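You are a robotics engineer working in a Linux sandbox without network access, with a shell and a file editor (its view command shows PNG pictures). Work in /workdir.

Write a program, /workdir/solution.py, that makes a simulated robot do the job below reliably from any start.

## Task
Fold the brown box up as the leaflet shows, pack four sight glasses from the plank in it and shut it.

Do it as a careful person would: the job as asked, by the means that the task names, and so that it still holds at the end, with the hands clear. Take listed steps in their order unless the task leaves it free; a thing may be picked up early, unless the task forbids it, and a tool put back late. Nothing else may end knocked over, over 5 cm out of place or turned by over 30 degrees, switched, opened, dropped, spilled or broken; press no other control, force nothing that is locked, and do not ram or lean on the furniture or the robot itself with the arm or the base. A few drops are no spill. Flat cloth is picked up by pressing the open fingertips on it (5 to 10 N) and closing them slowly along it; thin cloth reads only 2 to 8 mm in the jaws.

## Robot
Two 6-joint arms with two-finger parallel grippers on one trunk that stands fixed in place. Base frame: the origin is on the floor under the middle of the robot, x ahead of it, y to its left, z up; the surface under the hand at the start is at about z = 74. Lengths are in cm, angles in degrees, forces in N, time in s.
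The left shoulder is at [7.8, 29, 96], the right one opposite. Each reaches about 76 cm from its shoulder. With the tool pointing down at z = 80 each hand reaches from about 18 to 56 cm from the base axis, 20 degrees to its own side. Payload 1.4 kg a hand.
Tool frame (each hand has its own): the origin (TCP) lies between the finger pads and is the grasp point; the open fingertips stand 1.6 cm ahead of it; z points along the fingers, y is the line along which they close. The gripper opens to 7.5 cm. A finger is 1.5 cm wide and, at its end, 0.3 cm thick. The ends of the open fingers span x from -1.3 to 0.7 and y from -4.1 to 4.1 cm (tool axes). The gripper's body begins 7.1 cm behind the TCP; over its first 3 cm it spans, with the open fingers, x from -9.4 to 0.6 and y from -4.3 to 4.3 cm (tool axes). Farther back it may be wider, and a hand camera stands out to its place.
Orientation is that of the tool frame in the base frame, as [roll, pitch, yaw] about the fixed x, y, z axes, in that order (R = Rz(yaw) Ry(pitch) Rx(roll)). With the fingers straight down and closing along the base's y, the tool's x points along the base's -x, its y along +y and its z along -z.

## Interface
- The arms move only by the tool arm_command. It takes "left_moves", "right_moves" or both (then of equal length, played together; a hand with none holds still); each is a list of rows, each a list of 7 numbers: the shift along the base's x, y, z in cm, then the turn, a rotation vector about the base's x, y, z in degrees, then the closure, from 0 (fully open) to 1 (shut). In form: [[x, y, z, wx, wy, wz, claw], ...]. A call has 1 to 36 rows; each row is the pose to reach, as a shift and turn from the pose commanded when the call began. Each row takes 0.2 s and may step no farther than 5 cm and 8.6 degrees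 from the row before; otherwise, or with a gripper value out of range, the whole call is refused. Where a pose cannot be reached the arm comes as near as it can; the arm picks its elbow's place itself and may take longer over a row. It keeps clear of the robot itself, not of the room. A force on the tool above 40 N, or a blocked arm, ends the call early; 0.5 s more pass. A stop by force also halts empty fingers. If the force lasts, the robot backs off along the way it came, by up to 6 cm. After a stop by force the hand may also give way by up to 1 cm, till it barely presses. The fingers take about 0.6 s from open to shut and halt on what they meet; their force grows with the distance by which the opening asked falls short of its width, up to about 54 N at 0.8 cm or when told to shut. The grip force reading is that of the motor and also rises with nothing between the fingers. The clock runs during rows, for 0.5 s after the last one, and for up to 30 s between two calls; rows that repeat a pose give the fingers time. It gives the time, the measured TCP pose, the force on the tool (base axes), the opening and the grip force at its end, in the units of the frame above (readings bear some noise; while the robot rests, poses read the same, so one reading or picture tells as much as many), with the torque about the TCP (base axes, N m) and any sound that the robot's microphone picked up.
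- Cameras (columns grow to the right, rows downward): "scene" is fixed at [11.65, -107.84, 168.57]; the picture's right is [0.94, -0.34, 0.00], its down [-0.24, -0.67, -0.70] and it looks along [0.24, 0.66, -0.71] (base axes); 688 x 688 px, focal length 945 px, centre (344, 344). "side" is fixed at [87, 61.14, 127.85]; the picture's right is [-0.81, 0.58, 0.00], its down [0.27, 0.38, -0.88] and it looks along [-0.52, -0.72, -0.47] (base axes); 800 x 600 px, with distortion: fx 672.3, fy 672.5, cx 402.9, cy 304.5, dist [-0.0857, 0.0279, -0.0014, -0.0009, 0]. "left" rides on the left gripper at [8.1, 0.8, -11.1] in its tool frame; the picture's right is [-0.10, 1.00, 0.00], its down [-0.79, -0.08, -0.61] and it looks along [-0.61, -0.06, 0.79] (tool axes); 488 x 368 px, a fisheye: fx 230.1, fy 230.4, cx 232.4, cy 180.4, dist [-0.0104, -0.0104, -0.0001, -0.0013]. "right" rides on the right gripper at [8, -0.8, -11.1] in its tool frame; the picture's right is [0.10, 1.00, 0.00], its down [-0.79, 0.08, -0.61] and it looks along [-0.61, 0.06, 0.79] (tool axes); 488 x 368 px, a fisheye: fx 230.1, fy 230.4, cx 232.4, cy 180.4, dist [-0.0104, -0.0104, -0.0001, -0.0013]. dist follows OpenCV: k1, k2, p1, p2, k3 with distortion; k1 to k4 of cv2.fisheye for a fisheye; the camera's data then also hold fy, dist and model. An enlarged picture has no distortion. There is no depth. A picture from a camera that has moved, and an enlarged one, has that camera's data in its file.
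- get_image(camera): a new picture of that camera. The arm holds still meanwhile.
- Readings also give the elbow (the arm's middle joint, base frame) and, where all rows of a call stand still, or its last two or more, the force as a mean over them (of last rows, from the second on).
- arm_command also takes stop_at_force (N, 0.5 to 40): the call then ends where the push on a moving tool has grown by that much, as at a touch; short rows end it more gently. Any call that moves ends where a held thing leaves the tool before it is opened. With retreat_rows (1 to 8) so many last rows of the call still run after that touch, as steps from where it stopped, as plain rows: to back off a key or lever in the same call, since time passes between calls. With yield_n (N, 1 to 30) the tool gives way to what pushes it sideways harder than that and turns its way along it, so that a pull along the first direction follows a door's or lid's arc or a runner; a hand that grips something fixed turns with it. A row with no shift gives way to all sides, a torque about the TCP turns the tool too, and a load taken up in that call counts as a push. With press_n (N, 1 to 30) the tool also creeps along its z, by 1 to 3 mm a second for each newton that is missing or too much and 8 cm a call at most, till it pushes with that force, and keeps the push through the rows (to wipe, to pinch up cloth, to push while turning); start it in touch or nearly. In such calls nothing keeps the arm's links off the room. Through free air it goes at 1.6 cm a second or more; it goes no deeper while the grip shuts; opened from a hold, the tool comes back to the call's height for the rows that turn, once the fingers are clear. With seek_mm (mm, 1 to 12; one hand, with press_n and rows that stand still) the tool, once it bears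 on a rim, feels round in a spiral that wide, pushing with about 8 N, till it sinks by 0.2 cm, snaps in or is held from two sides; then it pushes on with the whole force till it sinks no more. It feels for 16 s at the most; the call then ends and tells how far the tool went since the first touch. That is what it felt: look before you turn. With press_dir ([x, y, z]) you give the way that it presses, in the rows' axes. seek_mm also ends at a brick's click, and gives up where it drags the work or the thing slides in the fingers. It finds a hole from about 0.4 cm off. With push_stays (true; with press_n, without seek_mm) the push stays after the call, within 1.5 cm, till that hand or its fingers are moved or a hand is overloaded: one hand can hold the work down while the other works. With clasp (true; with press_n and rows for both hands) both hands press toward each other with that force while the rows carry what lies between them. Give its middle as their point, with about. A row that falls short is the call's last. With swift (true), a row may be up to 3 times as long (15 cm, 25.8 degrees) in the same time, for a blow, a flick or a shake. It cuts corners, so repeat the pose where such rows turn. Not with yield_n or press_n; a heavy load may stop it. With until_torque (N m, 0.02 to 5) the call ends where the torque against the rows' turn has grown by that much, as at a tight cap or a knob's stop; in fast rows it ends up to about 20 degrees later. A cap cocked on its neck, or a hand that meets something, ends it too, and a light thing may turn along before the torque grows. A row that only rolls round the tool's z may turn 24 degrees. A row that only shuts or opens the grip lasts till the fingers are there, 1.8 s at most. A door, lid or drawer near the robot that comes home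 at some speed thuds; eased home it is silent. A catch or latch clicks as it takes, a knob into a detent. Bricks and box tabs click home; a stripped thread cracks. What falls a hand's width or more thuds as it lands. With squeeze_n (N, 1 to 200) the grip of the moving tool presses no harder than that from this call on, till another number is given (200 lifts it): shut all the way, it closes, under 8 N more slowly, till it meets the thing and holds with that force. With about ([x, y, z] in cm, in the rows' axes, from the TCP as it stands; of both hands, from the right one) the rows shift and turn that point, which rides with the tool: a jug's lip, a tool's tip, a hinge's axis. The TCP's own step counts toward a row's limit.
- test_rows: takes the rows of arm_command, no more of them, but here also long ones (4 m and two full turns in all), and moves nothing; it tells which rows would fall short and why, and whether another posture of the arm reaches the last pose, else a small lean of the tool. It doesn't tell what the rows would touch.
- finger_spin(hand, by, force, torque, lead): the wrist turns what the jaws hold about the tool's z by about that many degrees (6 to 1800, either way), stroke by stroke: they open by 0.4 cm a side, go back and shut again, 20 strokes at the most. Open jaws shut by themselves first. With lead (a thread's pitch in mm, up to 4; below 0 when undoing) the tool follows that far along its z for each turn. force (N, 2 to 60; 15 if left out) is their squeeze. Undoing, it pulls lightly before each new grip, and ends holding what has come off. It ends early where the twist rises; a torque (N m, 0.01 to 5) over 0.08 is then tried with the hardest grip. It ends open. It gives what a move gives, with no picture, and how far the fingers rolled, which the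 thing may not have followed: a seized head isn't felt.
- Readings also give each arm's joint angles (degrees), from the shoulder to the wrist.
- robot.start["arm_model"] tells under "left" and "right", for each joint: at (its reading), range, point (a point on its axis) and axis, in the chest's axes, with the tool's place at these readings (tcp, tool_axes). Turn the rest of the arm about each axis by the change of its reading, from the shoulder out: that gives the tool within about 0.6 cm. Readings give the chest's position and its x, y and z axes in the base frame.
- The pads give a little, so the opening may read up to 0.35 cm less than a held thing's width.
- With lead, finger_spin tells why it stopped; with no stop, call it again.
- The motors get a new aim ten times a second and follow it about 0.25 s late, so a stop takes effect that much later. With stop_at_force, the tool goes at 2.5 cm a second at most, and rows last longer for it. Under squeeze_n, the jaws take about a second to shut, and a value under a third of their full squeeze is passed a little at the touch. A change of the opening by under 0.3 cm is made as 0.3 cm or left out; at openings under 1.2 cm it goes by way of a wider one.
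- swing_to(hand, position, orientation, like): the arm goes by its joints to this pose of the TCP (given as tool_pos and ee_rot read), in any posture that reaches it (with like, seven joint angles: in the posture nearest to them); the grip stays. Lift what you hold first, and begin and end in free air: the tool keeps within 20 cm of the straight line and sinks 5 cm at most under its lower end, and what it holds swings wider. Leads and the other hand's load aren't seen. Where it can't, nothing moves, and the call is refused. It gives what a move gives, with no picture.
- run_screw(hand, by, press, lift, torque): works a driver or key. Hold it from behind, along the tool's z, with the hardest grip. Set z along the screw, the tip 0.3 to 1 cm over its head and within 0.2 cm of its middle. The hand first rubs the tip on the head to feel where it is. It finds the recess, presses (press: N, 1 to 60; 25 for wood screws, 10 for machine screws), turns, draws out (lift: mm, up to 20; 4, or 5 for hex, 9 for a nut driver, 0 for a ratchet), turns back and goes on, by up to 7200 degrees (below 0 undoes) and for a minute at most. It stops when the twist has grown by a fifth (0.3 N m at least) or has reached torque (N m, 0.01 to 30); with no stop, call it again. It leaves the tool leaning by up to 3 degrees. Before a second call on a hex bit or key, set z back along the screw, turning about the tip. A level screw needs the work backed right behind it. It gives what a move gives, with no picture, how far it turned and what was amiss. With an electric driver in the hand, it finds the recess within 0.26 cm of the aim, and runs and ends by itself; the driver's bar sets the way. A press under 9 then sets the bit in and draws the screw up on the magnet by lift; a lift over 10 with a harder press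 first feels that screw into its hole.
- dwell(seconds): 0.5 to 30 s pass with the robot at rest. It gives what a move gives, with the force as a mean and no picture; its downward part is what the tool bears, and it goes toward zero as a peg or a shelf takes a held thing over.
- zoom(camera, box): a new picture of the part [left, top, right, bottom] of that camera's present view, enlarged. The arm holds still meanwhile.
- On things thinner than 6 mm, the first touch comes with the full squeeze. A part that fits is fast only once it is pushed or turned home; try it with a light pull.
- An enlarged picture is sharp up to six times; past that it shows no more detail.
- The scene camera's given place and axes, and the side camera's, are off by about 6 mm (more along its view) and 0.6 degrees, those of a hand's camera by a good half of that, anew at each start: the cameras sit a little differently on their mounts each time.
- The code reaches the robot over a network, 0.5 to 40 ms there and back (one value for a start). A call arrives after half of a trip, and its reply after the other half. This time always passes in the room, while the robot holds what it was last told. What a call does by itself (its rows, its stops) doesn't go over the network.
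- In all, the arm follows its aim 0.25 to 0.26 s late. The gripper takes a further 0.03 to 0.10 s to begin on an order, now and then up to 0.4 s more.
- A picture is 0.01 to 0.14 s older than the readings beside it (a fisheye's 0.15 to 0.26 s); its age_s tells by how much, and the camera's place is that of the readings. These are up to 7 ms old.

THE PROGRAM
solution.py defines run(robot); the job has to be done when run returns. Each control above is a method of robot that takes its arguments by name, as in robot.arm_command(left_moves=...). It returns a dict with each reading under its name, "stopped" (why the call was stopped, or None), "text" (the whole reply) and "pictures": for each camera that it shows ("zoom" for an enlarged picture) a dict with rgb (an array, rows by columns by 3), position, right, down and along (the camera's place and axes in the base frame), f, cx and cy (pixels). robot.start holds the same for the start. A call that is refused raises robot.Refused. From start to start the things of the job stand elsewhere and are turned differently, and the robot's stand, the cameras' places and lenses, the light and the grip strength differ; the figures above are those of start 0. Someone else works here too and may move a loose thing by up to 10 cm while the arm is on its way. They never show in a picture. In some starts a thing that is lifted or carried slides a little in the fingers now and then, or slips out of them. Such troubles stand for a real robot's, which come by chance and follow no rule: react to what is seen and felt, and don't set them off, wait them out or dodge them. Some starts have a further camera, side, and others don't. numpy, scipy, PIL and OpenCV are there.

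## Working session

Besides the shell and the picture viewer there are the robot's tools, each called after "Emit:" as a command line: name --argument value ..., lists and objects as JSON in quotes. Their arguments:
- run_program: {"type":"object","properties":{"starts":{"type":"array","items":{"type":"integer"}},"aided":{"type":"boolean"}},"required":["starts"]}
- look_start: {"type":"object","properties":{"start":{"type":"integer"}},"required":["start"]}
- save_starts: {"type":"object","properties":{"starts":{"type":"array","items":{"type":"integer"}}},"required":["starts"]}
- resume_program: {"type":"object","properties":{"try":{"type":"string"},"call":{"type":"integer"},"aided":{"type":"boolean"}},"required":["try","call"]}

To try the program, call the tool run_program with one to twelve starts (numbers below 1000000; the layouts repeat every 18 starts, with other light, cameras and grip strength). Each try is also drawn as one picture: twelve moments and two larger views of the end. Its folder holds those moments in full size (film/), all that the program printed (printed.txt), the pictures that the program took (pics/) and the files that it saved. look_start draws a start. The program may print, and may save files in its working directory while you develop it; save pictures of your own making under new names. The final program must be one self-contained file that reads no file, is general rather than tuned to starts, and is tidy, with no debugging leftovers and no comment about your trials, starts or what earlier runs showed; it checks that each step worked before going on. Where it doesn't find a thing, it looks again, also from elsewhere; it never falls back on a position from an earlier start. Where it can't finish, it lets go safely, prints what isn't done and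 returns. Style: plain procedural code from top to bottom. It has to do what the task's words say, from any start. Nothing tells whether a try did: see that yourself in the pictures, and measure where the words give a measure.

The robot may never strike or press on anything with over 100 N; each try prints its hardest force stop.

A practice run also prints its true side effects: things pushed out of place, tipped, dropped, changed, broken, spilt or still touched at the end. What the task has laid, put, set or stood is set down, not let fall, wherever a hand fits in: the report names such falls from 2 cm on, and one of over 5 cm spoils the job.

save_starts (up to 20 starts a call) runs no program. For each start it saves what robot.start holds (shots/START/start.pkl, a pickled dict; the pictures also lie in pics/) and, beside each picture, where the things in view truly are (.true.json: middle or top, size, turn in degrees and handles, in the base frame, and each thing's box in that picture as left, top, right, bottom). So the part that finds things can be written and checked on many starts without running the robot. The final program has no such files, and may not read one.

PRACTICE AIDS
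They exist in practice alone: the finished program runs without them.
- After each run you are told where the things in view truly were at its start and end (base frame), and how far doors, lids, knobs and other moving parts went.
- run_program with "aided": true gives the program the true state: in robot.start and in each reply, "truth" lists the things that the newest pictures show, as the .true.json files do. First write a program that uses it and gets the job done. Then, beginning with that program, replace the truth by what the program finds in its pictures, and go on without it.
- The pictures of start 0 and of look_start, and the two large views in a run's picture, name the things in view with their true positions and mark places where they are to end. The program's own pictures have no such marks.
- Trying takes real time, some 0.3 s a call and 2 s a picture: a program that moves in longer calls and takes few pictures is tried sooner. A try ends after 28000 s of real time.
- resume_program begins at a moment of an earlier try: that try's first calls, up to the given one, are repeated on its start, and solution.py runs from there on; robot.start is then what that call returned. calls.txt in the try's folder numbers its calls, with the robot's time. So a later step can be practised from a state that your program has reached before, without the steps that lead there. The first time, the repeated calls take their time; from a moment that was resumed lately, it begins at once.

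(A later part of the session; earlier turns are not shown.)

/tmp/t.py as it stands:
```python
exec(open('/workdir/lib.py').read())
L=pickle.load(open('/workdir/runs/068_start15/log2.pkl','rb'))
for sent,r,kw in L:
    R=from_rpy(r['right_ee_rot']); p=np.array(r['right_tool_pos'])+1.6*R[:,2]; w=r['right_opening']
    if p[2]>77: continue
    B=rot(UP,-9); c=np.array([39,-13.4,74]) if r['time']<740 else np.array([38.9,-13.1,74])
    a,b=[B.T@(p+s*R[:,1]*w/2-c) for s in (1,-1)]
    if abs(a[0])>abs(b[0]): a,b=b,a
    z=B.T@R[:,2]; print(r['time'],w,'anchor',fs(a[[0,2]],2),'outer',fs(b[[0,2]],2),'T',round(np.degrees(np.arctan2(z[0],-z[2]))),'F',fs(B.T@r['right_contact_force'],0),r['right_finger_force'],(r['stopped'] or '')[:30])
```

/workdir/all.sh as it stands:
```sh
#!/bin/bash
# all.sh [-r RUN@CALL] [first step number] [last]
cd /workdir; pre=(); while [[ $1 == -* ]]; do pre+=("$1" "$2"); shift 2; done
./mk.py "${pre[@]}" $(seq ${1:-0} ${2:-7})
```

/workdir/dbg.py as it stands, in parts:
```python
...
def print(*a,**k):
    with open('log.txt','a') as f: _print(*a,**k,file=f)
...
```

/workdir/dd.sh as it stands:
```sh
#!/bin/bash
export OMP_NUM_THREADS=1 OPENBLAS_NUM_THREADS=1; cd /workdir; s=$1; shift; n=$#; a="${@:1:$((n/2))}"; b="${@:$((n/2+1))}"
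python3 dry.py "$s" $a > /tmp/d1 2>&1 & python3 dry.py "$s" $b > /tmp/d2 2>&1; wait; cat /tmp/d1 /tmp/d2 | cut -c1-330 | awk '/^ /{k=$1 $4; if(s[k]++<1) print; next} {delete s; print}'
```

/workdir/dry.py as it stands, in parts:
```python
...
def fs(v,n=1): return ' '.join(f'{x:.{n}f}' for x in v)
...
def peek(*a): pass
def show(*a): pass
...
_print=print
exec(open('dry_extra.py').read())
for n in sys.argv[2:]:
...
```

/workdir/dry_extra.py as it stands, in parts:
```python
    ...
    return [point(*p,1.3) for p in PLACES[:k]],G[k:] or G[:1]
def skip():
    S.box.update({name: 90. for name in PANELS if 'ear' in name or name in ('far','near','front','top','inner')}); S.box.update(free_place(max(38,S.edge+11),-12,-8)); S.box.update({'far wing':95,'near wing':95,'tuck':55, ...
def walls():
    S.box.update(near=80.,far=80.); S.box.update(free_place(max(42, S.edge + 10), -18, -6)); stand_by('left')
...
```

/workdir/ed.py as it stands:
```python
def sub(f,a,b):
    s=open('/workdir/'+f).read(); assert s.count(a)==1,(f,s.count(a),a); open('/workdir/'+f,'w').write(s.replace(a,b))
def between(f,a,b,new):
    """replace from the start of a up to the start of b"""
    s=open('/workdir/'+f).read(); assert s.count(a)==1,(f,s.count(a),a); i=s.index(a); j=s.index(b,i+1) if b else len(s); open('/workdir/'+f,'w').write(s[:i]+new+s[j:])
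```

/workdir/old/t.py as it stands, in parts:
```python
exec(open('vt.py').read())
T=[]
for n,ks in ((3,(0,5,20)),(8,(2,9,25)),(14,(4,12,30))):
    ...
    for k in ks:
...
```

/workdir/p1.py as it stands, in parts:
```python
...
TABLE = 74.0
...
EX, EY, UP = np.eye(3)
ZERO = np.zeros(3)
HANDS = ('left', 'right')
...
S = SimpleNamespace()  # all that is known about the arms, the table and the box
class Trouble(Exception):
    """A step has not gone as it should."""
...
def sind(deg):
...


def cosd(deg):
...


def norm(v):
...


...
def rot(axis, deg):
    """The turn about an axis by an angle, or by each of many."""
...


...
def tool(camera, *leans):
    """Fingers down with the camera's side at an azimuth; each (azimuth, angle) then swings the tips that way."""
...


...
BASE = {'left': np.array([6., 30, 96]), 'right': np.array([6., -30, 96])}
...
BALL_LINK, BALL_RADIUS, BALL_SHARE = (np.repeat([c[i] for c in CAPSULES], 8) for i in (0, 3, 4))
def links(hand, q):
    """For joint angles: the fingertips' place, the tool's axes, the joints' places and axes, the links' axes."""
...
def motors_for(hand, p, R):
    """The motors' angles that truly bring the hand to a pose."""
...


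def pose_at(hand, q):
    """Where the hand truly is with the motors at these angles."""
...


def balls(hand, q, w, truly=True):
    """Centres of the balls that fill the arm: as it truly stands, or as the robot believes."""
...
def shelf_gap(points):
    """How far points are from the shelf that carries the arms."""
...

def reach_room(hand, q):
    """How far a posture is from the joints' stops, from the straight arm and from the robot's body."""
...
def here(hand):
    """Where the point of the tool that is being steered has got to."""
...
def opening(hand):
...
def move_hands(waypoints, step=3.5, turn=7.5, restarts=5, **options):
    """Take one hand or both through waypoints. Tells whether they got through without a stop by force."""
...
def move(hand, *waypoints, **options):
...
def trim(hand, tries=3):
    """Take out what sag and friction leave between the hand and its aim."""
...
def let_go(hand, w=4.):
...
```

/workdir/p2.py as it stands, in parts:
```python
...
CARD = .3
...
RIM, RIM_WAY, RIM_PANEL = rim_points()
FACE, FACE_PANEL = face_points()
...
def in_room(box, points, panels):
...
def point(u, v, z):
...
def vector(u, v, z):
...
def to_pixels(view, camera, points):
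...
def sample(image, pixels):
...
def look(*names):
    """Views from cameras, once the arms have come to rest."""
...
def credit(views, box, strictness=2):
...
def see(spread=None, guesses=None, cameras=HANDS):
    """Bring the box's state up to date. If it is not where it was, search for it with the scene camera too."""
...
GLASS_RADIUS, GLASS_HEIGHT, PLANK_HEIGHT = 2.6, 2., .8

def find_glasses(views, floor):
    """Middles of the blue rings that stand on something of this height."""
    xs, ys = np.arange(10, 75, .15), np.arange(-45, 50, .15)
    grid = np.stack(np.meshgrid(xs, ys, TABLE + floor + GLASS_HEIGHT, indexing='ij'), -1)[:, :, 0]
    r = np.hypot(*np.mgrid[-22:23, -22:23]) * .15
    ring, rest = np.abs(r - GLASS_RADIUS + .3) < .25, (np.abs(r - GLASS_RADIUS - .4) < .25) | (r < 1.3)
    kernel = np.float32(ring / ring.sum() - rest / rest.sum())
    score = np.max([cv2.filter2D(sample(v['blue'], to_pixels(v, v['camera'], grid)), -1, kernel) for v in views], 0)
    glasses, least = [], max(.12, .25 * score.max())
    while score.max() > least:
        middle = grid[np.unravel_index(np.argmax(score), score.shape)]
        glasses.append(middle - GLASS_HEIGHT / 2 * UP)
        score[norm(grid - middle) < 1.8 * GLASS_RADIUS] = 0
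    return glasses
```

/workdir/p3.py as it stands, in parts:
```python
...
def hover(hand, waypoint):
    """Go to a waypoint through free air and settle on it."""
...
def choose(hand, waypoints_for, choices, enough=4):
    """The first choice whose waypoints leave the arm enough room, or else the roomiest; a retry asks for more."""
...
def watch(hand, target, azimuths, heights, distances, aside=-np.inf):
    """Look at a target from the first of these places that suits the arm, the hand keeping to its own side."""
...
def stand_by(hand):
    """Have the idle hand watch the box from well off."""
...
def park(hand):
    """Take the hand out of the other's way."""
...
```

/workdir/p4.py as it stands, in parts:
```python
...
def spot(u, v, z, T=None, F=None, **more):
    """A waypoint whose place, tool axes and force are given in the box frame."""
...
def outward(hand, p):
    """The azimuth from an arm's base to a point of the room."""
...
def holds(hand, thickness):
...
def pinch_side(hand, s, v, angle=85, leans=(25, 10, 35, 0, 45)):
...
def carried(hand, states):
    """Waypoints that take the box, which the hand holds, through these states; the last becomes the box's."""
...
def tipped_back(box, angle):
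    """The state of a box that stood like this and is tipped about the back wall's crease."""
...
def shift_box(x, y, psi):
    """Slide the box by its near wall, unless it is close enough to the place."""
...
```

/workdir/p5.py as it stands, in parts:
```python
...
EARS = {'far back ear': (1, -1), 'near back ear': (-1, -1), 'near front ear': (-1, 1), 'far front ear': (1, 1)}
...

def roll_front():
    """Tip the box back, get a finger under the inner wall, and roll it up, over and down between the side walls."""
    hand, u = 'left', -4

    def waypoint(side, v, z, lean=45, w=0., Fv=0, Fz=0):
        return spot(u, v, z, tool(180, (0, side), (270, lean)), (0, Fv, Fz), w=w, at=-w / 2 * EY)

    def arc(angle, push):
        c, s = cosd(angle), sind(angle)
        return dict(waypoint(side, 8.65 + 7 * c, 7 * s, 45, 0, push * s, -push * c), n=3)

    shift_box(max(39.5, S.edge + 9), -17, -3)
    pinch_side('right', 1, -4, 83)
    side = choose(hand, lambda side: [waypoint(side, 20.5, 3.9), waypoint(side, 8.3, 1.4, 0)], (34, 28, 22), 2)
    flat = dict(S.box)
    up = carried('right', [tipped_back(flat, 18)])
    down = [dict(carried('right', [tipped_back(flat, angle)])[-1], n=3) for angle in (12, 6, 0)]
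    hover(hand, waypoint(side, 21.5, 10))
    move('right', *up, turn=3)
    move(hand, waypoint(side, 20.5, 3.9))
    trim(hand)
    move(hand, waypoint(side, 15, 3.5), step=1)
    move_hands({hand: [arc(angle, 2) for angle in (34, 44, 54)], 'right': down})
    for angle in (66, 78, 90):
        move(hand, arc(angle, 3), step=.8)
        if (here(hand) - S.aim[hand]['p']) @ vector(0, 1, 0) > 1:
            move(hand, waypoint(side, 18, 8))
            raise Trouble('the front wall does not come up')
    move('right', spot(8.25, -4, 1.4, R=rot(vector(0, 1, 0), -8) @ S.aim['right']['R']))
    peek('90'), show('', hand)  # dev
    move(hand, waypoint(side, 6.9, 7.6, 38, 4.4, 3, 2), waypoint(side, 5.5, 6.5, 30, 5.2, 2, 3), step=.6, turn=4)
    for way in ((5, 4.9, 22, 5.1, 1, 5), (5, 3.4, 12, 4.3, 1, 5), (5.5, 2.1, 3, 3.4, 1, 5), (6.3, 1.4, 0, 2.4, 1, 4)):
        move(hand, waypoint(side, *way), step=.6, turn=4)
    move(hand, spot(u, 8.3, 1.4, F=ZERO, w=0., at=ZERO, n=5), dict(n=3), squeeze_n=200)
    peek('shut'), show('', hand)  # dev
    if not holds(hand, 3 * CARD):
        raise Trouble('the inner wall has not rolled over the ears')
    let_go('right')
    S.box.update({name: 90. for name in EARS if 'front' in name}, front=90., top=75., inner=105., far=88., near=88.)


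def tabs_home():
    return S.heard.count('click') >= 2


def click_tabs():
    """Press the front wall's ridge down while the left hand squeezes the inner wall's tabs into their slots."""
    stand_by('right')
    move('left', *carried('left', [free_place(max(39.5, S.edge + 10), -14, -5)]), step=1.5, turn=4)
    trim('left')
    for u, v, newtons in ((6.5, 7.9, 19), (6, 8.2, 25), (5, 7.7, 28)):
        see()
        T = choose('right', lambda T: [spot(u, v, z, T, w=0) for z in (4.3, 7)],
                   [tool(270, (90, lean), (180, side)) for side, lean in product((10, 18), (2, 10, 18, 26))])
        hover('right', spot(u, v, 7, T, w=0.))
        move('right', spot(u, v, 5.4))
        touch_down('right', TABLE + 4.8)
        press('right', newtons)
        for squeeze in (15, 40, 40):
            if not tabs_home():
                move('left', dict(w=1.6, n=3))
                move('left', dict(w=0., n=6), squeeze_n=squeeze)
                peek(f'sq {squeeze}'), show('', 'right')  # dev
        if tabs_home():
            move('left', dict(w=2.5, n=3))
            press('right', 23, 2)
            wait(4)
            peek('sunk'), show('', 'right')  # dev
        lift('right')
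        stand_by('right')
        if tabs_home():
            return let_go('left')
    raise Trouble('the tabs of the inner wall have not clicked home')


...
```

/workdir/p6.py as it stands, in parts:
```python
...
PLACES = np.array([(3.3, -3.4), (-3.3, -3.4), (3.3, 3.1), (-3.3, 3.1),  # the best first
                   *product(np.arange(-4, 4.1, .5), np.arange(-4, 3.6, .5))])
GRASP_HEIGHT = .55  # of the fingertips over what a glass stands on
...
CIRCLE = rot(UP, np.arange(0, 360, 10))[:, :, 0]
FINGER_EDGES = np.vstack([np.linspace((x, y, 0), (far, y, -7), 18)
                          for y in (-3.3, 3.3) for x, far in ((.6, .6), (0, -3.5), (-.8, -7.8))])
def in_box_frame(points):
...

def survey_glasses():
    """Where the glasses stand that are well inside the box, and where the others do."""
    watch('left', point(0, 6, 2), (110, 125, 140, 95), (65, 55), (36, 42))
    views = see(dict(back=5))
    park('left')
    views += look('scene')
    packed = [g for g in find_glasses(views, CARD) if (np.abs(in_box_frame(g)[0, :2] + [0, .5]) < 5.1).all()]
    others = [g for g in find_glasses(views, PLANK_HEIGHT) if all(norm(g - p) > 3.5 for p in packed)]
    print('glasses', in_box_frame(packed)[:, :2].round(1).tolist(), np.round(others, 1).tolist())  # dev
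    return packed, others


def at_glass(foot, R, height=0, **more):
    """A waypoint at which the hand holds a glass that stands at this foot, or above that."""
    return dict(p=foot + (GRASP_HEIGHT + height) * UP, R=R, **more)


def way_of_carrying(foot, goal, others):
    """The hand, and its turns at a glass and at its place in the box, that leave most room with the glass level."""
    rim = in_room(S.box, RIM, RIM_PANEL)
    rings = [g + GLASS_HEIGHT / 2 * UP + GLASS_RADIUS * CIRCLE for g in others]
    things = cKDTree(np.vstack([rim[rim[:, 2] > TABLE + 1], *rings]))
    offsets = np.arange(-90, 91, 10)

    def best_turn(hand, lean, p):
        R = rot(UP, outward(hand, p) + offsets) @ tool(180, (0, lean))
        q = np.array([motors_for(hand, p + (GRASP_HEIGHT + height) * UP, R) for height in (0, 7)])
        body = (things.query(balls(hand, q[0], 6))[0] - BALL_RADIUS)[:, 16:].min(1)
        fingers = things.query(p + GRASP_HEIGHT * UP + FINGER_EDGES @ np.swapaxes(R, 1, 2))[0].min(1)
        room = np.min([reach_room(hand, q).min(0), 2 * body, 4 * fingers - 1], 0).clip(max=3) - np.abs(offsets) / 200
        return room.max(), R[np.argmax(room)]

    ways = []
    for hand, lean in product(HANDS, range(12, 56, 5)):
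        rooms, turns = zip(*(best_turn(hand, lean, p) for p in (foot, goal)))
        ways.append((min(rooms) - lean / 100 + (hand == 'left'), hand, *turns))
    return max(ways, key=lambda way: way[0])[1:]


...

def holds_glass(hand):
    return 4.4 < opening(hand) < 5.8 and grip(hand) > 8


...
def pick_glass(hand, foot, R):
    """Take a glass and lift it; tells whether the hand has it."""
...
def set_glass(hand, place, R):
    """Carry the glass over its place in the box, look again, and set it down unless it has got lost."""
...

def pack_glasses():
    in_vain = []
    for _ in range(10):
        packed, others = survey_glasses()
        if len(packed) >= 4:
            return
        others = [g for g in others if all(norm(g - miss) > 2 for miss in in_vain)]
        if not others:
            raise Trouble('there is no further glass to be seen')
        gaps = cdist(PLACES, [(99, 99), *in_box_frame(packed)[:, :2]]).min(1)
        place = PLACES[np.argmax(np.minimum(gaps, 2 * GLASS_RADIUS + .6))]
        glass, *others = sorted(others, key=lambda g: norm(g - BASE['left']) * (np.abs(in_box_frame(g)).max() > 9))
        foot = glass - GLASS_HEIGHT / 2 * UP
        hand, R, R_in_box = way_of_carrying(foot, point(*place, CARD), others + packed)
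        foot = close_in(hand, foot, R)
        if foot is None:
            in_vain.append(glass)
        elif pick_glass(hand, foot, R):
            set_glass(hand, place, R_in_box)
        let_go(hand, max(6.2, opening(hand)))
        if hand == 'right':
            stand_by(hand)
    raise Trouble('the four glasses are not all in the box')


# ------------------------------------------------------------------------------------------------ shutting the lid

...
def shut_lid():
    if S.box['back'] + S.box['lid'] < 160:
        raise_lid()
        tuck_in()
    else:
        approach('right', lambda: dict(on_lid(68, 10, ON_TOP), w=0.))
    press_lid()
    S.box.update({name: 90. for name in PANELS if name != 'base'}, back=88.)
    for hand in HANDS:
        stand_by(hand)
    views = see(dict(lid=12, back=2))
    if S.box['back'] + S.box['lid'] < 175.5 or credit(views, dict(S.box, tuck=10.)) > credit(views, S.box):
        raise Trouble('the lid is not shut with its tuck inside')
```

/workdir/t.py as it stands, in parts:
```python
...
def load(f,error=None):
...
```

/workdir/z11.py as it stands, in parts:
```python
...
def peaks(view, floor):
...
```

```bash
cd /workdir && mkdir -p old/v14pre && cp p?.py old/v14pre/ && python3 - <<'E'
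exec(open('ed.py').read())
between('p5.py','def roll_front():','def tabs_home():','''def roll_front():
    """Tip the box back, get a finger under the inner wall, and roll it up, over and down between the side walls."""
    hand, u = 'left', -4

    def waypoint(v, z, lean=45, w=0., Fv=0, Fz=0):
        return spot(u, v, z, tool(180, (0, side), (270, lean)), (0, Fv, Fz), w=w, at=-w / 2 * EY)

    def arc(angle, radius, push):
        c, s = cosd(angle), sind(angle)
        return dict(waypoint(8.65 + radius * c, radius * s, 45, 0, push * s, -push * c), n=3)

    def push_on(way, lag):
        if not move(hand, way, step=.7, turn=4) or norm(here(hand) - way['p']) > lag:
            show('lag', hand), peek('lag')  # dev
            move(hand, dict(p=here(hand) + vector(0, 2, 2), F=ZERO), waypoint(18, 10))
            raise Trouble('the front wall does not give way')
        print(f"{norm(here(hand) - way['p']):.1f}", end=' ')  # dev

    shift_box(max(39.5, S.edge + 9), -17, -3)
    pinch_side('right', 1, -4, 83)
    side = choose(hand, lambda side: [spot(u, v, z, tool(180, (0, side), (270, lean)), w=0.)
                                      for v, z, lean in ((20.5, 3.9, 45), (8.3, 1.4, 0))], (34, 28, 22), 2)
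    flat, hold, R = dict(S.box), here('right'), rot(vector(1, 0, 0), -4) @ S.aim['right']['R']
    hover(hand, waypoint(21.5, 10))
    move('right', *carried('right', [tipped_back(flat, 18)]), turn=3)
    S.box = flat
    move(hand, waypoint(20.5, 3.9))
    trim(hand)
    move(hand, waypoint(15, 3.5), step=1)
    move_hands({hand: [arc(angle, 7, 2) for angle in (34, 44, 54)], 'right': [dict(p=hold, R=R, F=9 * UP, n=3)]})
    for angle, radius in ((66, 7.1), (78, 7.3), (90, 7.5)):
        push_on(arc(angle, radius + .2 * S.retries, 3), 1.7)
    move('right', dict(p=hold - vector(.2, 0, 0), R=rot(vector(0, 1, 0), -8) @ R))  # the far wall comes upright
    peek('90'), show('', hand), show('', 'right')  # dev
    for way in ((6.9, 7.7, 38, 4.4, 3, 2), (5.5, 6.5, 30, 5.2, 2, 3), (5, 4.9, 22, 5.1, 1, 5)):
        push_on(waypoint(*way), 1.8)
    for way in ((5, 3.4, 12, 4.3, 1, 5), (5.5, 2.1, 3, 3.4, 1, 5), (6.3, 1.4, 0, 2.4, 1, 4)):
        push_on(waypoint(*way), 2.5)
    move(hand, spot(u, 8.3, 1.4, F=ZERO, w=0., at=ZERO, n=5), dict(n=3), squeeze_n=200)
    peek('shut'), show('', hand)  # dev
    if not holds(hand, 3 * CARD) or here(hand)[2] > TABLE + 3:
        raise Trouble('the inner wall has not rolled over the ears')
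    let_go('right')
    S.box.update({name: 90. for name in EARS if 'front' in name}, front=90., top=75., inner=105., far=88., near=88.)


''')
between('p2.py','def find_glasses(views, floor):',None,'''def find_glasses(view, floor):
    """The feet of the blue rings that stand on something of this height."""
    xs, ys = np.arange(10, 75, .15), np.arange(-55, 50, .15)
    grid = np.stack(np.meshgrid(xs, ys, TABLE + floor + GLASS_HEIGHT, indexing='ij'), -1)[:, :, 0]
    r = np.hypot(*np.mgrid[-22:23, -22:23]) * .15
    ring, rest = np.abs(r - GLASS_RADIUS + .3) < .25, (np.abs(r - GLASS_RADIUS - .4) < .25) | (r < 1.3)
    kernel = np.float32(ring / ring.sum() - rest / rest.sum())
    score = cv2.filter2D(sample(view['blue'], to_pixels(view, view['camera'], grid)), -1, kernel)
    feet = []
    while score.max() > .2:
        top = grid[np.unravel_index(np.argmax(score), score.shape)]
        feet.append(top - GLASS_HEIGHT * UP)
        score[norm(grid - top) < 1.8 * GLASS_RADIUS] = 0
    return feet
''')
between('p6.py','def survey_glasses():','def at_glass(','''def off_middle(foot):
    """How far a glass stands from the middle of the box, along u or v."""
    return np.abs(in_box_frame(foot)[0, :2] + [0, .5]).max()


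def glasses_in_box():
    """The glasses that stand well inside the box, and those that stand in the way of the lid's flaps."""
    watch('left', point(0, 2, 2), (110, 125, 140, 95), (65, 55), (36, 42))
    feet = find_glasses(see(dict(back=5))[0], CARD)
    print('in box', in_box_frame(feet)[:, :2].round(1).tolist())  # dev
    return [g for g in feet if off_middle(g) < 5.1], [g for g in feet if 5.1 <= off_middle(g) < 8]


def loose_glasses(in_vain):
    """Look round the box for glasses, passing over the places where a closer look has found none."""
    for u, v in ((0, 24), (-12, 26), (12, 30), (0, 44), (0, 8), (0, -12)):
        watch('left', point(u, v, 2), (110, 125, 140, 155, 170, 95), (65, 55), (36, 42))
        feet = [g for g in find_glasses(*look('left'), PLANK_HEIGHT)
                if off_middle(g) > 9 and all(norm(g - miss) > 2 for miss in in_vain)]
        print('loose', np.round(feet, 1).tolist())  # dev
        if feet:
            return feet
    raise Trouble('there is no further glass to be seen')


''')
between('p6.py','def way_of_carrying(','def holds_glass(','''def way_of_carrying(foot, goal, glasses):
    """The most room there is to carry a glass level to its place, the hand for it, and its turns at both ends."""
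    rim = in_room(S.box, RIM, RIM_PANEL)
    rings = [g + GLASS_HEIGHT * UP + GLASS_RADIUS * CIRCLE for g in glasses if g is not foot]
    things = cKDTree(np.vstack([rim[rim[:, 2] > TABLE + 1], *rings]))
    offsets = np.arange(-110, 111, 10)

    def best_turn(hand, lean, p):
        R = rot(UP, outward(hand, p) + offsets) @ tool(180, (0, lean))
        q = np.array([motors_for(hand, p + (GRASP_HEIGHT + height) * UP, R) for height in (0, 7)])
        body = (things.query(balls(hand, q[0], 6))[0] - BALL_RADIUS)[:, 16:].min(1)
        fingers = things.query(p + GRASP_HEIGHT * UP + FINGER_EDGES @ np.swapaxes(R, 1, 2))[0].min(1)
        shelf = [shelf_gap(tips[..., None, :] + 1.2 * FINGER_EDGES @ np.swapaxes(axes, -1, -2)).min((0, 2)) - .5
                 for tips, axes in (links(hand, q)[:2], pose_at(hand, q))]
        room = np.min([reach_room(hand, q).min(0), 2 * body, 4 * fingers - 1, *shelf], 0)
        room = room.clip(max=3.5) - np.abs(offsets) / 200
        return room.max(), R[np.argmax(room)]

    ways = []
    for hand, lean in product(HANDS, range(-13, 56, 5)):
        rooms, turns = zip(*(best_turn(hand, lean, p) for p in (foot, goal)))
        ways.append((min(rooms) - abs(lean - 12) / 100 + (hand == 'left'), hand, *turns))
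    return max(ways, key=lambda way: way[0])


def glass_near(hand, foot):
    """The foot of the glass that the hand's camera sees nearest to a place, if there is one close by."""
    view, = look(hand)
    around = CIRCLE * (GLASS_RADIUS + .6)
    for floor in (PLANK_HEIGHT, CARD, 0):
        for g in find_glasses(view, floor):
            on_table = sample(view['table'], to_pixels(view, view['camera'], g + around)).mean() > .35
            on_card = norm(in_room(S.box, FACE, FACE_PANEL) - g).min() < 1.5
            if norm(g - foot) < 4 and floor == (CARD if on_card else 0 if on_table else PLANK_HEIGHT):
                return g
    return None


''')
between('p6.py','def pack_glasses():','# ------------------------------------------------------------------------------------------------ shutting','''def pack_glasses():
    in_vain = []
    for _ in range(10):
        packed, astray = glasses_in_box()
        if len(packed) >= 4:
            return
        gaps = cdist(PLACES, [(99, 99), *in_box_frame(packed)[:, :2]]).min(1)
        place = PLACES[np.argmax(np.minimum(gaps, 2 * GLASS_RADIUS + .6))]
        feet = astray or loose_glasses(in_vain)
        ways = [(*way_of_carrying(foot, point(*place, CARD), feet + packed), foot) for foot in feet]
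        _, hand, R, R_in_box, seen = max(ways, key=lambda way: min(way[0], 3.5) - norm(way[4] - BASE['left']) / 200)
        print('way', hand, f'{_:.1f}', fs(R[:, 2], 2), fs(seen))  # dev
        if hand == 'right':
            park('left')
        foot = close_in(hand, seen, R)
        if foot is None:
            in_vain.append(seen)
        elif pick_glass(hand, foot, R):
            set_glass(hand, place, R_in_box)
        let_go(hand, max(6.2, opening(hand)))
        if hand == 'right':
            stand_by(hand)
    raise Trouble('the four glasses are not all in the box')


''')
sub('p6.py',"""    if S.box['back'] + S.box['lid'] < 175.5 or credit(views, dict(S.box, tuck=10.)) > credit(views, S.box):
""","""    if S.box['back'] + S.box['lid'] < 175.5 or credit(views, dict(S.box, tuck=10.)) > credit(views, S.box) + 15:
""")
s=open('dry_extra.py').read()
i=s.index('def survey_glasses'); j=s.index('def skip')
s=s[:i]+'''def true_glasses(): return sorted([np.array(g)-UP for g in {tuple(t['centre']) for f in glob.glob(f'shots/{n}/pics/*.true.json') for t in json.load(open(f))['things'] if t['name']=='sight glass'}],key=lambda g:g[0])
def glasses_in_box():
    if getattr(S,'n',None)!=n: S.n=n; S.left=true_glasses(); S.k=0
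    watch('left', point(0, 2, 2), (110, 125, 140, 95), (65, 55), (36, 42))
    return [point(*p,.3) for p in PLACES[:S.k]],[]
def loose_glasses(v):
    for u,v in ((0, 24), (-12, 26), (12, 30), (0, 44), (0, 8), (0, -12),(0,24))[:7 if S.k==3 else 1]: watch('left', point(u, v, 2), (110, 125, 140, 155, 170, 95), (65, 55), (36, 42))
    return S.left
_ci=close_in
def close_in(hand,foot,R):
    out.append(f'{hand[0]}{foot[0]:.0f}/{np.degrees(np.arccos(-R[2,2]))*np.sign(R[2,0]*-1+1e-9):.0f}'); S.left=[g for g in S.left if g is not foot]; S.k+=1; return _ci(hand,foot,R)
'''+s[j:]
open('dry_extra.py','w').write(s)
E
time ./dd.sh "skip();pack_glasses()" 0 1 2 3 4 5 6 7 8 9 10 11 12 13 14 15 16 17
```

```text
0 edge 20.0 38 -12 -8 | l34/27 l34/17 l34/17 l34/22 38 -12 -8 |
1 edge 24.0 38 -12 -8 | l31/27 l39/17 l47/17 l55/22 38 -12 -8 |
2 edge 25.5 38 -12 -8 | l32/27 l40/17 l48/17 l56/22 38 -12 -8 |
3 edge 20.0 38 -12 -8 | l27/27 l35/17 l43/17 l51/22 38 -12 -8 |
4 edge 24.5 38 -16 -3 | l33/32 l41/27 l49/22 l57/27 38 -16 -3 |
5 edge 14.0 38 -12 -18 | l31/27 l39/17 l47/22 l23/17 38 -12 -18 |
6 edge 25.0 38 -12 -8 | l32/27 l40/17 l48/17 l56/22 38 -12 -8 |
7 edge 15.5 38 -12 -8 | l30/27 l38/17 l46/17 l22/2 38 -12 -8 |
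8 edge 25.5 38 -12 -8 | l33/27 l41/17 l49/17 l57/22 38 -12 -8 |
9 edge 20.5 38 -13 -8 | l29/27 l37/17 l45/22 l53/17 38 -13 -8 |
10 edge 24.0 38 -12 -8 | l31/27 l39/17 l47/17 l55/22 38 -12 -8 |
11 edge 20.0 38 -12 -8 | l27/27 l35/17 l43/17 l51/22 38 -12 -8 |
12 edge 25.0 38 -13 -3 | l33/27 l41/22 l49/17 l57/27 38 -13 -3 |
13 edge 30.5 42 -12 -8 | l37/32 l45/22 l53/27 l61/32 42 -12 -8 |
14 edge 15.0 38 -12 -8 | l30/27 l38/17 l46/17 l22/2 38 -12 -8 |
15 edge 24.5 38 -12 -8 | l32/27 l40/17 l48/17 l56/22 38 -12 -8 |
16 edge 23.0 38 -16 2 | l31/32 l39/27 l47/22 l55/22 38 -16 2 |
17 edge 29.5 40 -12 -8 | l36/27 l44/22 l52/22 l60/27 40 -12 -8 |
real	1m39.488s
user	3m5.081s
sys	0m8.388s
```

```bash
cd /workdir && cat > z12.py <<'E'
exec(open('/workdir/z11.py').read().split("rows={}")[0])
rows={}
for f in sorted(glob.glob('runs/103_*/look00[0-5]*.pkl')):
    o=pickle.load(open(f,'rb'))
    if o['views'][0][0]!='left' or len(o['views'])!=1: continue
    o=load(f); v=o['views'][0]; G=np.array([g['centre'] for g in o['glasses']] or [[0,0,0]])
    P=peaks(v,PLANK_HEIGHT)
    for m,s,c in P:
        real=norm(G[:,:2]-m[:2]).min()<3.9
        px=to_pixels(v,v['camera'],m)
        if real and not (20<px[0]<468 and 20<px[1]<200): continue
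        d=norm(m-v['camera'][0])
        rows.setdefault((real,int(d//10)*10 if real else 0),[]).append((s,c))
        if not real and s>.2: print(f,m,s,c,d)
for k,r in sorted(rows.items()):
    r=np.array(r); print(k,len(r),'score',np.percentile(r[:,0],[0,3,10,50,90,100]).round(2),'cover',np.percentile(r[:,1],[0,3,10,50,90,100]).round(2))
E
python3 z12.py; time ./dd.sh "walls();turn_ears_in();make_front()" 0 2 4 5 6 7 13 17
```

```text
runs/103_start41/look0025.pkl [31.15 11.7  76.8 ] 0.38557015514699244 1.0 31.09937941502982
runs/103_start41/look0025.pkl [23.95 11.1  76.8 ] 0.31586273004745835 1.0 33.83571190325366
runs/103_start41/look0040.pkl [23.35 10.65 76.8 ] 0.2706002608421664 1.0 35.28728666247906
runs/103_start49/look0034.pkl [65.65  4.5  76.8 ] 0.23586079615484615 0.9166666666666666 46.11162760085562
runs/103_start50/look0038.pkl [42.55 12.   76.8 ] 0.41295408581659665 1.0 33.3796629701377
(np.False_, 0) 45 score [0.05 0.05 0.05 0.07 0.22 0.41] cover [0.14 0.19 0.19 0.31 1.   1.  ]
(np.True_, 10) 2 score [0.42 0.42 0.42 0.46 0.49 0.49] cover [0.67 0.67 0.68 0.71 0.74 0.75]
(np.True_, 20) 25 score [0.07 0.07 0.1  0.45 0.55 0.58] cover [0.25 0.27 0.36 1.   1.   1.  ]
(np.True_, 30) 19 score [0.05 0.06 0.08 0.41 0.51 0.56] cover [0.28 0.28 0.48 1.   1.   1.  ]
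0 edge 20.0 42 -18 -16 | 38 -19 -8 | TROUBLE the front wall does not give way ['make_front:140', 'roll_front:90', 'push_on:70']
2 edge 25.5 42 -18 -6 | 40 -17 -3 | TROUBLE the front wall does not give way ['make_front:140', 'roll_front:90', 'push_on:70']
4 edge 24.5 41 -25 -6 | 41 -25 -6 | TROUBLE the front wall does not give way ['make_front:140', 'roll_front:90', 'push_on:70']
5 edge 14.0 38 -15 -21 | 38 -15 -21 | TROUBLE the front wall does not give way ['make_front:140', 'roll_front:90', 'push_on:70']
6 edge 25.0 45 -13 32 | 40 -17 -3 | TROUBLE the front wall does not give way ['make_front:140', 'roll_front:90', 'push_on:70']
7 edge 15.5 42 -19 -6 | 40 -19 -3 | TROUBLE the front wall does not give way ['make_front:140', 'roll_front:90', 'push_on:70']
13 edge 30.5 42 -21 -6 | 40 -21 -3 | TROUBLE the front wall does not give way ['make_front:140', 'roll_front:90', 'push_on:70']
17 edge 29.5 42 -18 -6 | 40 -17 -3 | TROUBLE the front wall does not give way ['make_front:140', 'roll_front:90', 'push_on:70']
real	0m29.062s
user	0m45.390s
sys	0m9.209s
```

```bash
cd /workdir && cat > z13.py <<'E'
exec(open('/workdir/t.py').read())
def tcp(v,z,lean=45,w=0,*a):
    R=tool(180,(0,31),(270,lean)); return np.array([0,v,z])+R@(w/2*EY)-1.6*R[:,2]
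W=[(5.5,6.5,30,5.2),(5,4.9,22,5.1),(5,3.4,12,4.3),(5.5,2.1,3,3.4),(6.3,1.4,0,2.4)]
for d in sorted(glob.glob('runs/10[23]_*')):
    L=open(d+'/log.txt').read().splitlines(); i=[k for k,l in enumerate(L) if l.startswith('== 90')]
    if not i: continue
    i=i[0]; n=int(L[i].split('#')[1].split()[0]); e=np.array(L[i+1].split('|e')[1].split('|')[0].split(),float); psi=float(L[i].split('box')[1].split()[2])
    T={int(l.split()[0]):l for l in open(d+'/trace.txt')}
    def pos(k): return np.array(T[k].split(' l ')[1].split()[:3],float)
    o=[]
    for k,w in enumerate(W):
        try: lag=e+rot(UP,-psi)@(pos(n+1+k)-pos(n-1))-(tcp(*w)-tcp(8.65,7)); o.append(fs(lag[1:]))
        except Exception as x: o.append('--')
    print(d[5:],fs(e[1:]),'|',' | '.join(o),[l.split('top')[1][:10] for l in L[i+2:i+8] if 'shut' in l and 'top' in l])
E
python3 z13.py
```

```text
102_start18 -0.0 0.3 | -0.2 0.3 | -0.3 0.3 | -0.6 0.3 | -0.5 0.4 | -0.3 0.4 [' 69 in 111']
102_start19 -0.3 0.3 | -0.5 0.5 | -0.6 0.4 | -0.8 0.3 | -0.6 0.2 | -0.5 0.1 [' 69 in 111']
102_start20 0.5 -0.7 | 0.3 -0.2 | 0.2 0.1 | -0.3 0.1 | -0.0 -0.1 | 0.2 -0.2 [' 57 in 122']
102_start21 0.3 -0.2 | 0.3 -0.0 | 0.4 0.2 | -0.2 0.2 | -0.1 0.1 | -0.1 0.2 [' 71 in 110']
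102_start23 0.3 -0.6 | -0.2 -0.0 | -0.5 0.1 | -1.2 0.1 | -1.2 -0.1 | -1.0 -0.1 [' 70 in 110']
102_start24 0.1 0.1 | 0.8 0.4 | 0.9 0.7 | 0.4 1.7 | 0.7 1.2 | 0.8 1.3 [' 69 in 111']
102_start26 0.0 0.5 | 0.4 0.6 | 0.4 0.8 | 0.3 0.9 | 0.7 1.1 | 0.9 1.4 [' 70 in 110']
102_start33 -0.2 -0.0 | -0.1 -0.1 | 0.0 -0.2 | -0.5 -0.3 | -0.2 -0.3 | -0.1 0.1 [' 69 in 111']
102_start34 -0.1 0.3 | -0.7 0.3 | -1.0 0.2 | -1.0 0.1 | -0.8 -0.5 | -0.7 -0.2 [' 71 in 109']
102_start35 0.4 -0.3 | -0.2 0.1 | -0.2 0.1 | -0.9 -0.0 | -0.8 -0.2 | -0.6 -0.3 [' 71 in 109']
103_start36 0.4 -0.7 | 1.3 -1.1 | 0.9 -0.0 | 0.3 1.2 | -0.0 1.8 | -0.5 2.4 [' 78']
103_start38 -0.0 -0.2 | 0.1 -0.1 | 0.2 -0.1 | -0.3 -0.0 | -0.1 -0.3 | 0.1 -0.3 [' 68 in 112']
103_start40 -0.1 0.0 | -0.4 0.4 | -0.4 0.4 | -0.4 0.2 | -0.3 0.3 | -0.1 0.5 [' 69 in 111']
103_start41 0.3 -0.6 | 1.0 -0.9 | 0.6 0.2 | 0.2 1.5 | 0.0 2.6 | -0.7 3.3 [' 79']
103_start42 0.7 -1.1 | 1.4 -0.4 | 1.2 0.6 | 1.4 2.2 | 1.2 3.5 | 0.6 4.4 [' 82']
103_start43 -0.2 0.2 | -0.9 0.5 | -1.1 0.4 | -1.1 -0.0 | -0.9 -0.3 | -0.8 -0.4 [' 70 in 110']
103_start45 0.0 -0.1 | 0.2 0.2 | 0.2 0.2 | -0.1 0.5 | 0.2 0.3 | 0.4 0.4 [' 68 in 112']
103_start46 0.2 -0.2 | -0.5 -0.1 | -0.5 -0.2 | -1.2 -0.4 | -1.0 -1.0 | -0.9 -0.9 [' 71 in 109']
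103_start47 0.1 -0.0 | 0.2 0.3 | 0.4 0.4 | 0.2 0.5 | 0.6 0.6 | 0.7 0.7 [' 68 in 112']
103_start48 0.2 -0.2 | -0.0 0.1 | 0.1 -0.0 | 0.0 0.1 | 0.3 0.1 | 0.4 0.3 [' 70 in 110']
103_start49 -0.3 0.4 | -0.6 0.7 | -0.7 0.7 | -0.6 0.6 | -0.2 1.2 | -0.5 1.3 [' 57 in 122']
103_start50 -0.2 0.2 | -0.6 0.2 | -0.7 -0.1 | -0.8 -0.3 | -0.6 -0.5 | -0.5 -0.4 [' 69 in 111']
```

```bash
cd /workdir && for s in 36 42; do echo "## $s"; sed -n '/^== 90/,$p' runs/103_start$s/log.txt | grep -v "see approach" | cut -c1-165 | head -48; done
```

```text
## 36
== 90 #453 t635 box 37.9 -19.7 -8 tilt 4 F 92 fr 91 top 3
   l -4.32 9.02 6.33 |e -0.3 0.4 -0.7 |r 1 0 0 |F -2 3 -0 | 0.0 41.4
== shut #460 t645 box 38.5 -21.8 -5 (e 0.10 1.57 -3.6) Ffe 110 Nfe 110 top 78
   l -0.23 6.50 4.67 |e 3.8 -1.8 3.3 |r -4 -10 2 |F -1 1 20 | 0.0 41.6
Trouble: the inner wall has not rolled over the ears
['make_front:1362', 'roll_front:1318']
== trouble #461 t645 box 38.5 -21.8 -5 (e 0.10 1.57 -3.6)
== see take_stock:829 #470 t661 box 36.8 -25.3 1 (e -0.24 0.11 -0.5) Nfe 89(88) top 45(35) in 1(9)
== stock #470 t661 box 36.8 -25.3 1 (e -0.24 0.11 -0.5) top 45(35) in 1(9)
  pinch r -8.31 -2.06 1.29 |e 0.1 -0.1 -0.1 |r -0 -0 0 |F 0 -0 -0 | 0.21 54.0
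== see shift_box:1113 #489 t698 box 38.2 -16.9 -8 (e 0.07 0.15 -0.2) top 45(35) in 1(9)
  pinch r 8.43 -3.96 1.37 |e -0.1 0.0 -0.0 |r -0 0 -0 |F -1 -0 2 | 0.21 54.3
== 90 #516 t736 box 38.3 -15.9 -8 tilt 1 F 90 fr 80 bk 3
   l -5.84 8.89 6.46 |e -1.8 0.2 -0.5 |r -1 1 -4 |F -2 3 2 | 0.0 42.4
== shut #523 t745 box 38.3 -16.3 -8 (e -0.05 -0.53 -0.2) N 89 fr 90 top 71 in 109
   l -5.75 8.59 0.52 |e -1.8 0.3 -0.9 |r 1 3 1 |F 1 -0 12 | 0.85 50.5
== see click_tabs:1333 #533 t758 box 40.2 -13.6 -7 tilt 1
== sq 15 #548 t780 box 40.6 -13.4 -6 tilt 1
   r 6.16 5.20 0.43 |e -0.3 -1.1 -1.4 |r -4 -0 2 |F -3 -2 18 | 0.0 39.5
== sq 40 #551 t783 box 40.6 -13.4 -6 tilt 1
   r 6.16 5.19 0.42 |e -0.3 -1.1 -1.4 |r -4 -0 2 |F -2 -1 17 | 0.0 39.5
== sq 40 #554 t787 box 40.7 -13.4 -6 (e -0.88 -0.32 -1.2)
   r 6.16 5.17 0.40 |e -0.3 -1.1 -1.4 |r -4 -0 2 |F -2 -1 18 | 0.0 39.3
== see click_tabs:1333 #559 t799 box 40.8 -13.4 -6 (e -0.30 -0.15 -0.3) top 69(75) in 112(105)
Trouble: there is no free way for the right hand
['make_front:1363', 'click_tabs:1336', 'hover:779', 'go:768']
== trouble #560 t799 box 40.8 -13.4 -6 (e -0.30 -0.15 -0.3)
== see take_stock:829 #569 t813 box 40.3 -11.3 -7 (e -0.57 -0.19 -0.0) top 51(5) in 64(97)
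== stock #569 t813 box 40.3 -11.3 -7 (e -0.57 -0.19 -0.0) Nbe 89(96) top 51(5) in 64(97)
  pinch r -8.16 -2.02 1.38 |e 0.1 -0.0 -0.0 |r -0 -0 0 |F -1 -0 -1 | 0.21 53.8
== see shift_box:1113 #587 t840 box 38.3 -15.7 -3 (e -0.39 0.37 0.4) Ffe 86(76) Nbe 89(96) fr 53(44) top 51(5) in 64(97)
  pinch r 8.22 -3.96 1.24 |e -0.1 0.0 -0.2 |r 0 -0 -0 |F 2 -1 2 | 0.21 53.6
== 90 #611 t871 box 37.7 -14.5 -3 tilt 1 F 89
   l -4.20 8.04 7.70 |e -0.2 -0.6 0.7 |r -2 -0 -1 |F -2 2 1 | 0.0 39.5
== shut #618 t881 box 37.9 -14.4 -4 (e 0.38 -0.55 1.2) N 88 Ffe 90 fr 88 top 71 in 92
   l -3.78 7.04 1.02 |e 0.2 -1.3 -0.4 |r -2 -1 0 |F 3 -4 -1 | 0.0 41.4
Trouble: the inner wall has not rolled over the ears
['make_front:1362', 'roll_front:1318']
== trouble #619 t881 box 37.9 -14.4 -4 (e 0.38 -0.55 1.2)
== see take_stock:829 #628 t897 box 38.1 -14.2 -5 (e -0.54 0.11 0.1) Nbe 89(96) top 52(13) in 64(102)
== stock #628 t897 box 38.1 -14.2 -5 (e -0.54 0.11 0.1) top 52(13) in 64(102)
  pinch r 8.36 -3.98 1.32 |e 0.1 0.0 -0.1 |r 0 -0 -0 |F -4 -1 0 | 0.21 53.6
== 90 #652 t936 box 37.7 -13.0 -6 (e 0.36 -0.69 1.2) F 89 Nfe 86
   l -4.21 8.13 7.53 |e -0.2 -0.5 0.5 |r -2 -0 -0 |F -2 2 2 | 0.0 41.6
   STOP 657 stopped in row 2 (left hand): the force on the tool passed i succeeds:1774 make_front:1362 roll_front:1314
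== shut #659 t945 box 38.2 -13.2 -4 (e -0.14 -0.49 -0.8) F 92 Ffe 115 Nfe 97 fr 91 top 31 in 85
   l -3.33 5.17 2.68 |e 0.7 -3.1 1.3 |r -7 -1 -0 |F -8 1 27 | 0.0 41.8
Trouble: the inner wall has not rolled over the ears
## 42
== 90 #681 t915 box 38.8 -15.8 -4 tilt 4 F 92 fr 91 bk 3
   l -4.58 9.40 5.92 |e -0.6 0.7 -1.1 |r 2 2 0 |F -1 4 -2 | 0.0 45.2
   STOP 684 stopped in row 3 (left hand): the force on the tool passed i succeeds:1774 make_front:1362 roll_front:1314
   STOP 685 stopped in row 5 (left hand): the force on the tool passed i succeeds:1774 make_front:1362 roll_front:1314
   STOP 686 stopped in row 6 (left hand): the force on the tool passed i succeeds:1774 make_front:1362 roll_front:1314
   STOP 687 stopped in row 5 (left hand): the force on the tool passed i succeeds:1774 make_front:1362 roll_front:1315
== shut #688 t924 box 39.9 -18.2 -1 (e -0.38 1.35 -3.3) N 85 Ffe 114 Nfe 114 top 82
   l -3.19 6.19 5.20 |e 0.0 0.0 0.0 |r 0 0 0 |F -6 2 13 | 0.0 0.0
Trouble: the inner wall has not rolled over the ears
['make_front:1362', 'roll_front:1318']
== trouble #689 t924 box 39.9 -18.2 -1 (e -0.38 1.35 -3.3)
== see take_stock:829 #698 t939 box 40.3 -22.8 2 tilt 1 N 78(79) Nfe 89(92) top 45(15) in 2(30)
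== stock #698 t939 box 40.3 -22.8 2 tilt 1 Nfe 89(96) Fbe 88(80) top 45(15) in 2(30)
  pinch r -8.39 -2.01 1.33 |e 0.2 -0.0 -0.1 |r 0 -0 -0 |F -1 -0 -1 | 0.19 59.7
== see shift_box:1113 #713 t967 box 39.3 -16.8 -4 (e 0.37 -0.09 0.2) Ffe 91(100) Nfe 89(96) Fbe 88(80) top 45(15) in 2(30)
  pinch r 8.36 -3.97 1.49 |e -0.2 0.0 0.1 |r -0 0 -0 |F 4 -0 1 | 0.19 60.2
== 90 #739 t998 box 39.3 -15.9 -4 tilt 1 F 90 fr 78 top 51
   l -4.31 8.14 7.61 |e -0.3 -0.5 0.6 |r -2 -0 -0 |F -1 2 1 | 0.0 42.3
   STOP 744 stopped in row 1 (left hand): the force on the tool passed i succeeds:1774 make_front:1362 roll_front:1314
   STOP 745 stopped in row 6 (left hand): the force on the tool passed i succeeds:1774 make_front:1362 roll_front:1315
== shut #746 t1006 box 39.4 -15.9 -4 (e 0.15 -1.09 -0.1) N 92 Ffe 102 Nfe 111 fr 91 top 92
   l -3.76 7.38 4.80 |e 0.0 0.0 0.0 |r 0 0 0 |F -4 5 14 | 0.0 0.4
Trouble: the inner wall has not rolled over the ears
['make_front:1362', 'roll_front:1318']
== trouble #747 t1006 box 39.4 -15.9 -4 (e 0.15 -1.09 -0.1)
== see take_stock:829 #756 t1023 box 39.7 -17.8 -3 (e 0.11 -0.35 -0.7) N 78(79) Fbe 88(80) top 54(13) in 2(41)
== stock #756 t1023 box 39.7 -17.8 -3 (e 0.11 -0.35 -0.7) top 54(13) in 2(41)
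  pinch r 8.65 -3.87 1.39 |e 0.0 0.1 -0.0 |r 0 -0 -0 |F -3 -1 2 | 0.19 59.6
== 90 #778 t1061 box 39.6 -16.7 -4 (e 0.31 -1.43 0.4) F 90 Nfe 89 fr 74 top 60
   l -4.22 8.21 7.47 |e -0.2 -0.4 0.5 |r -2 -0 -0 |F -1 1 1 | 0.0 45.8
   STOP 783 stopped in row 1 (left hand): the force on the tool passed i succeeds:1774 make_front:1362 roll_front:1314
   STOP 784 stopped in row 6 (left hand): the force on the tool passed i succeeds:1774 make_front:1362 roll_front:1315
== shut #785 t1069 box 39.6 -16.8 -4 (e 0.31 -1.33 0.4) N 92 Nfe 118 fr 84 top 94 in 7
   l -3.76 6.93 4.78 |e 0.0 0.0 0.0 |r 0 0 0 |F -4 4 14 | 0.0 0.1
Trouble: the inner wall has not rolled over the ears
['make_front:1362', 'roll_front:1318']
== trouble #786 t1069 box 39.6 -16.8 -4 (e 0.31 -1.33 0.4)
== see take_stock:829 #795 t1085 box 39.6 -16.8 -4 (e 0.22 -0.50 -0.4) Nfe 89(92) top 55(19) in 1(37)
== stock #795 t1085 box 39.6 -16.8 -4 (e 0.22 -0.50 -0.4) Nfe 89(96) top 55(19) in 1(37)
  pinch r 8.46 -3.96 1.30 |e -0.1 0.0 -0.1 |r -0 0 -0 |F -1 -0 2 | 0.19 60.2
== 90 #818 t1122 box 39.4 -15.6 -5 (e 0.42 -1.58 0.6) F 90 fr 75 top 62
   l -4.33 8.23 7.49 |e -0.3 -0.4 0.5 |r -2 0 -1 |F -2 3 0 | 0.0 40.2
   STOP 822 stopped in row 3 (left hand): the force on the tool passed i succeeds:1774 make_front:1362 roll_front:1314
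   STOP 823 stopped in row 7 (left hand): the force on the tool passed i succeeds:1774 make_front:1362 roll_front:1314
   STOP 824 stopped in row 5 (left hand): the force on the tool passed i succeeds:1774 make_front:1362 roll_front:1315
== shut #825 t1131 box 39.6 -15.7 -4 (e 0.22 -1.48 -0.4) N 92 Nfe 115 fr 82 top 95 in 9
   l -3.62 6.89 4.78 |e 0.0 0.0 0.0 |r 0 0 0 |F -5 4 13 | 0.21 0.7
Trouble: the inner wall has not rolled over the ears
```

```bash
cd /workdir && python3 - <<'E'
exec(open('ed.py').read())
between('p5.py','    def push_on(way, lag):','    shift_box(max(39.5, S.edge + 9), -17, -3)\n    pinch_side(\'right\', 1, -4, 83)','''    def push_on(way, behind, most):
        if not move(hand, way, step=.7, turn=4) or (here(hand) - way['p']) @ behind > most:
            show('lag', hand), peek('lag')  # dev
            move(hand, dict(p=here(hand) + vector(0, 2, 2), F=ZERO), spot(u, 18, 10))
            raise Trouble('the front wall does not give way')
        print(f"{(here(hand) - way['p']) @ behind:.1f}", end=' ')  # dev

''')
between('p5.py',"    for angle, radius in ((66, 7.1)","    move(hand, spot(u, 8.3, 1.4, F=ZERO","""    for angle, radius in ((66, 7.1), (78, 7.3), (90, 7.5)):
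        push_on(arc(angle, radius, 3), vector(0, 1, 0), 1.2)
    move('right', dict(p=hold - vector(.2, 0, 0), R=rot(vector(0, 1, 0), -8) @ R))  # the far wall comes upright
    trim(hand, 1)
    peek('90'), show('', hand), show('', 'right')  # dev
    for way in ((6.9, 7.7, 38, 4.4, 3, 2), (5.5, 6.5, 30, 5.2, 2, 3), (5, 4.9, 22, 5.1, 1, 5), (5, 3.4, 12, 4.3, 1, 5),
                (5.5, 2.1, 3, 3.4, 1, 5), (6.3, 1.4, 0, 2.4, 1, 4)):
        push_on(waypoint(*way), UP, 2.3)
""")
sub('p5.py',"((6.5, 7.9, 19), (6, 8.2, 25), (5, 7.7, 28))","((6.5, 7.9, 19), (6.6, 8.3, 25), (6.4, 7.7, 28))")
sub('p5.py',"product((10, 18), (2, 10, 18, 26))","product((10, 18, 24), (2, 10, 18, 26))")
E
time ./dd.sh "walls();turn_ears_in();make_front()" 0 1 2 3 4 5 6 7 8 9 10 11 12 13 14 15 16 17
```

```text
0 edge 20.0 42 -18 -16 | 38 -19 -8 | 38 -14 -5 |
1 edge 24.0 42 -18 -6 | 40 -17 -3 | 40 -14 -5 |
2 edge 25.5 42 -18 -6 | 40 -17 -3 | 40 -14 -5 |
3 edge 20.0 42 -18 -6 | 40 -17 -3 | 40 -14 -5 |
4 edge 24.5 41 -25 -6 | 41 -25 -6 | 40 -16 -5 |
5 edge 14.0 38 -15 -21 | 38 -15 -21 | 38 -12 -20 |
6 edge 25.0 45 -13 32 | 40 -17 -3 | 40 -14 -5 |
7 edge 15.5 42 -19 -6 | 40 -19 -3 | 40 -14 -5 |
8 edge 25.5 42 -18 -6 | 40 -17 -3 | 40 -14 -5 |
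9 edge 20.5 42 -21 -1 | 40 -21 -3 | 40 -14 -5 |
10 edge 24.0 42 -19 -6 | 40 -19 -3 | 40 -14 -5 |
11 edge 20.0 42 -21 -6 | 40 -20 -8 | 40 -14 -5 |
12 edge 25.0 42 -22 -1 | 40 -22 -3 | 40 -14 -5 |
13 edge 30.5 42 -21 -6 | 40 -21 -3 | 40 -14 -5 |
14 edge 15.0 41 -18 -6 | 41 -18 -6 | 40 -14 -5 |
15 edge 24.5 42 -18 -6 | 40 -17 -3 | 40 -14 -5 |
16 edge 23.0 42 -25 -1 | 40 -25 -3 | 40 -16 0 |
17 edge 29.5 42 -18 -6 | 40 -17 -3 | 40 -14 -5 |
real	1m37.333s
user	2m31.325s
sys	0m34.550s
```

```bash
cd /workdir && python3 - <<'E'
exec(open('ed.py').read())
sub('p5.py',"flat, hold, R = dict(S.box), here('right'), rot(","flat, hold, R = dict(S.box), S.aim['right']['p'], rot(")
E
./all.sh && mkdir -p old/v14 && cp p?.py old/v14/
```

```text
(no output)
```

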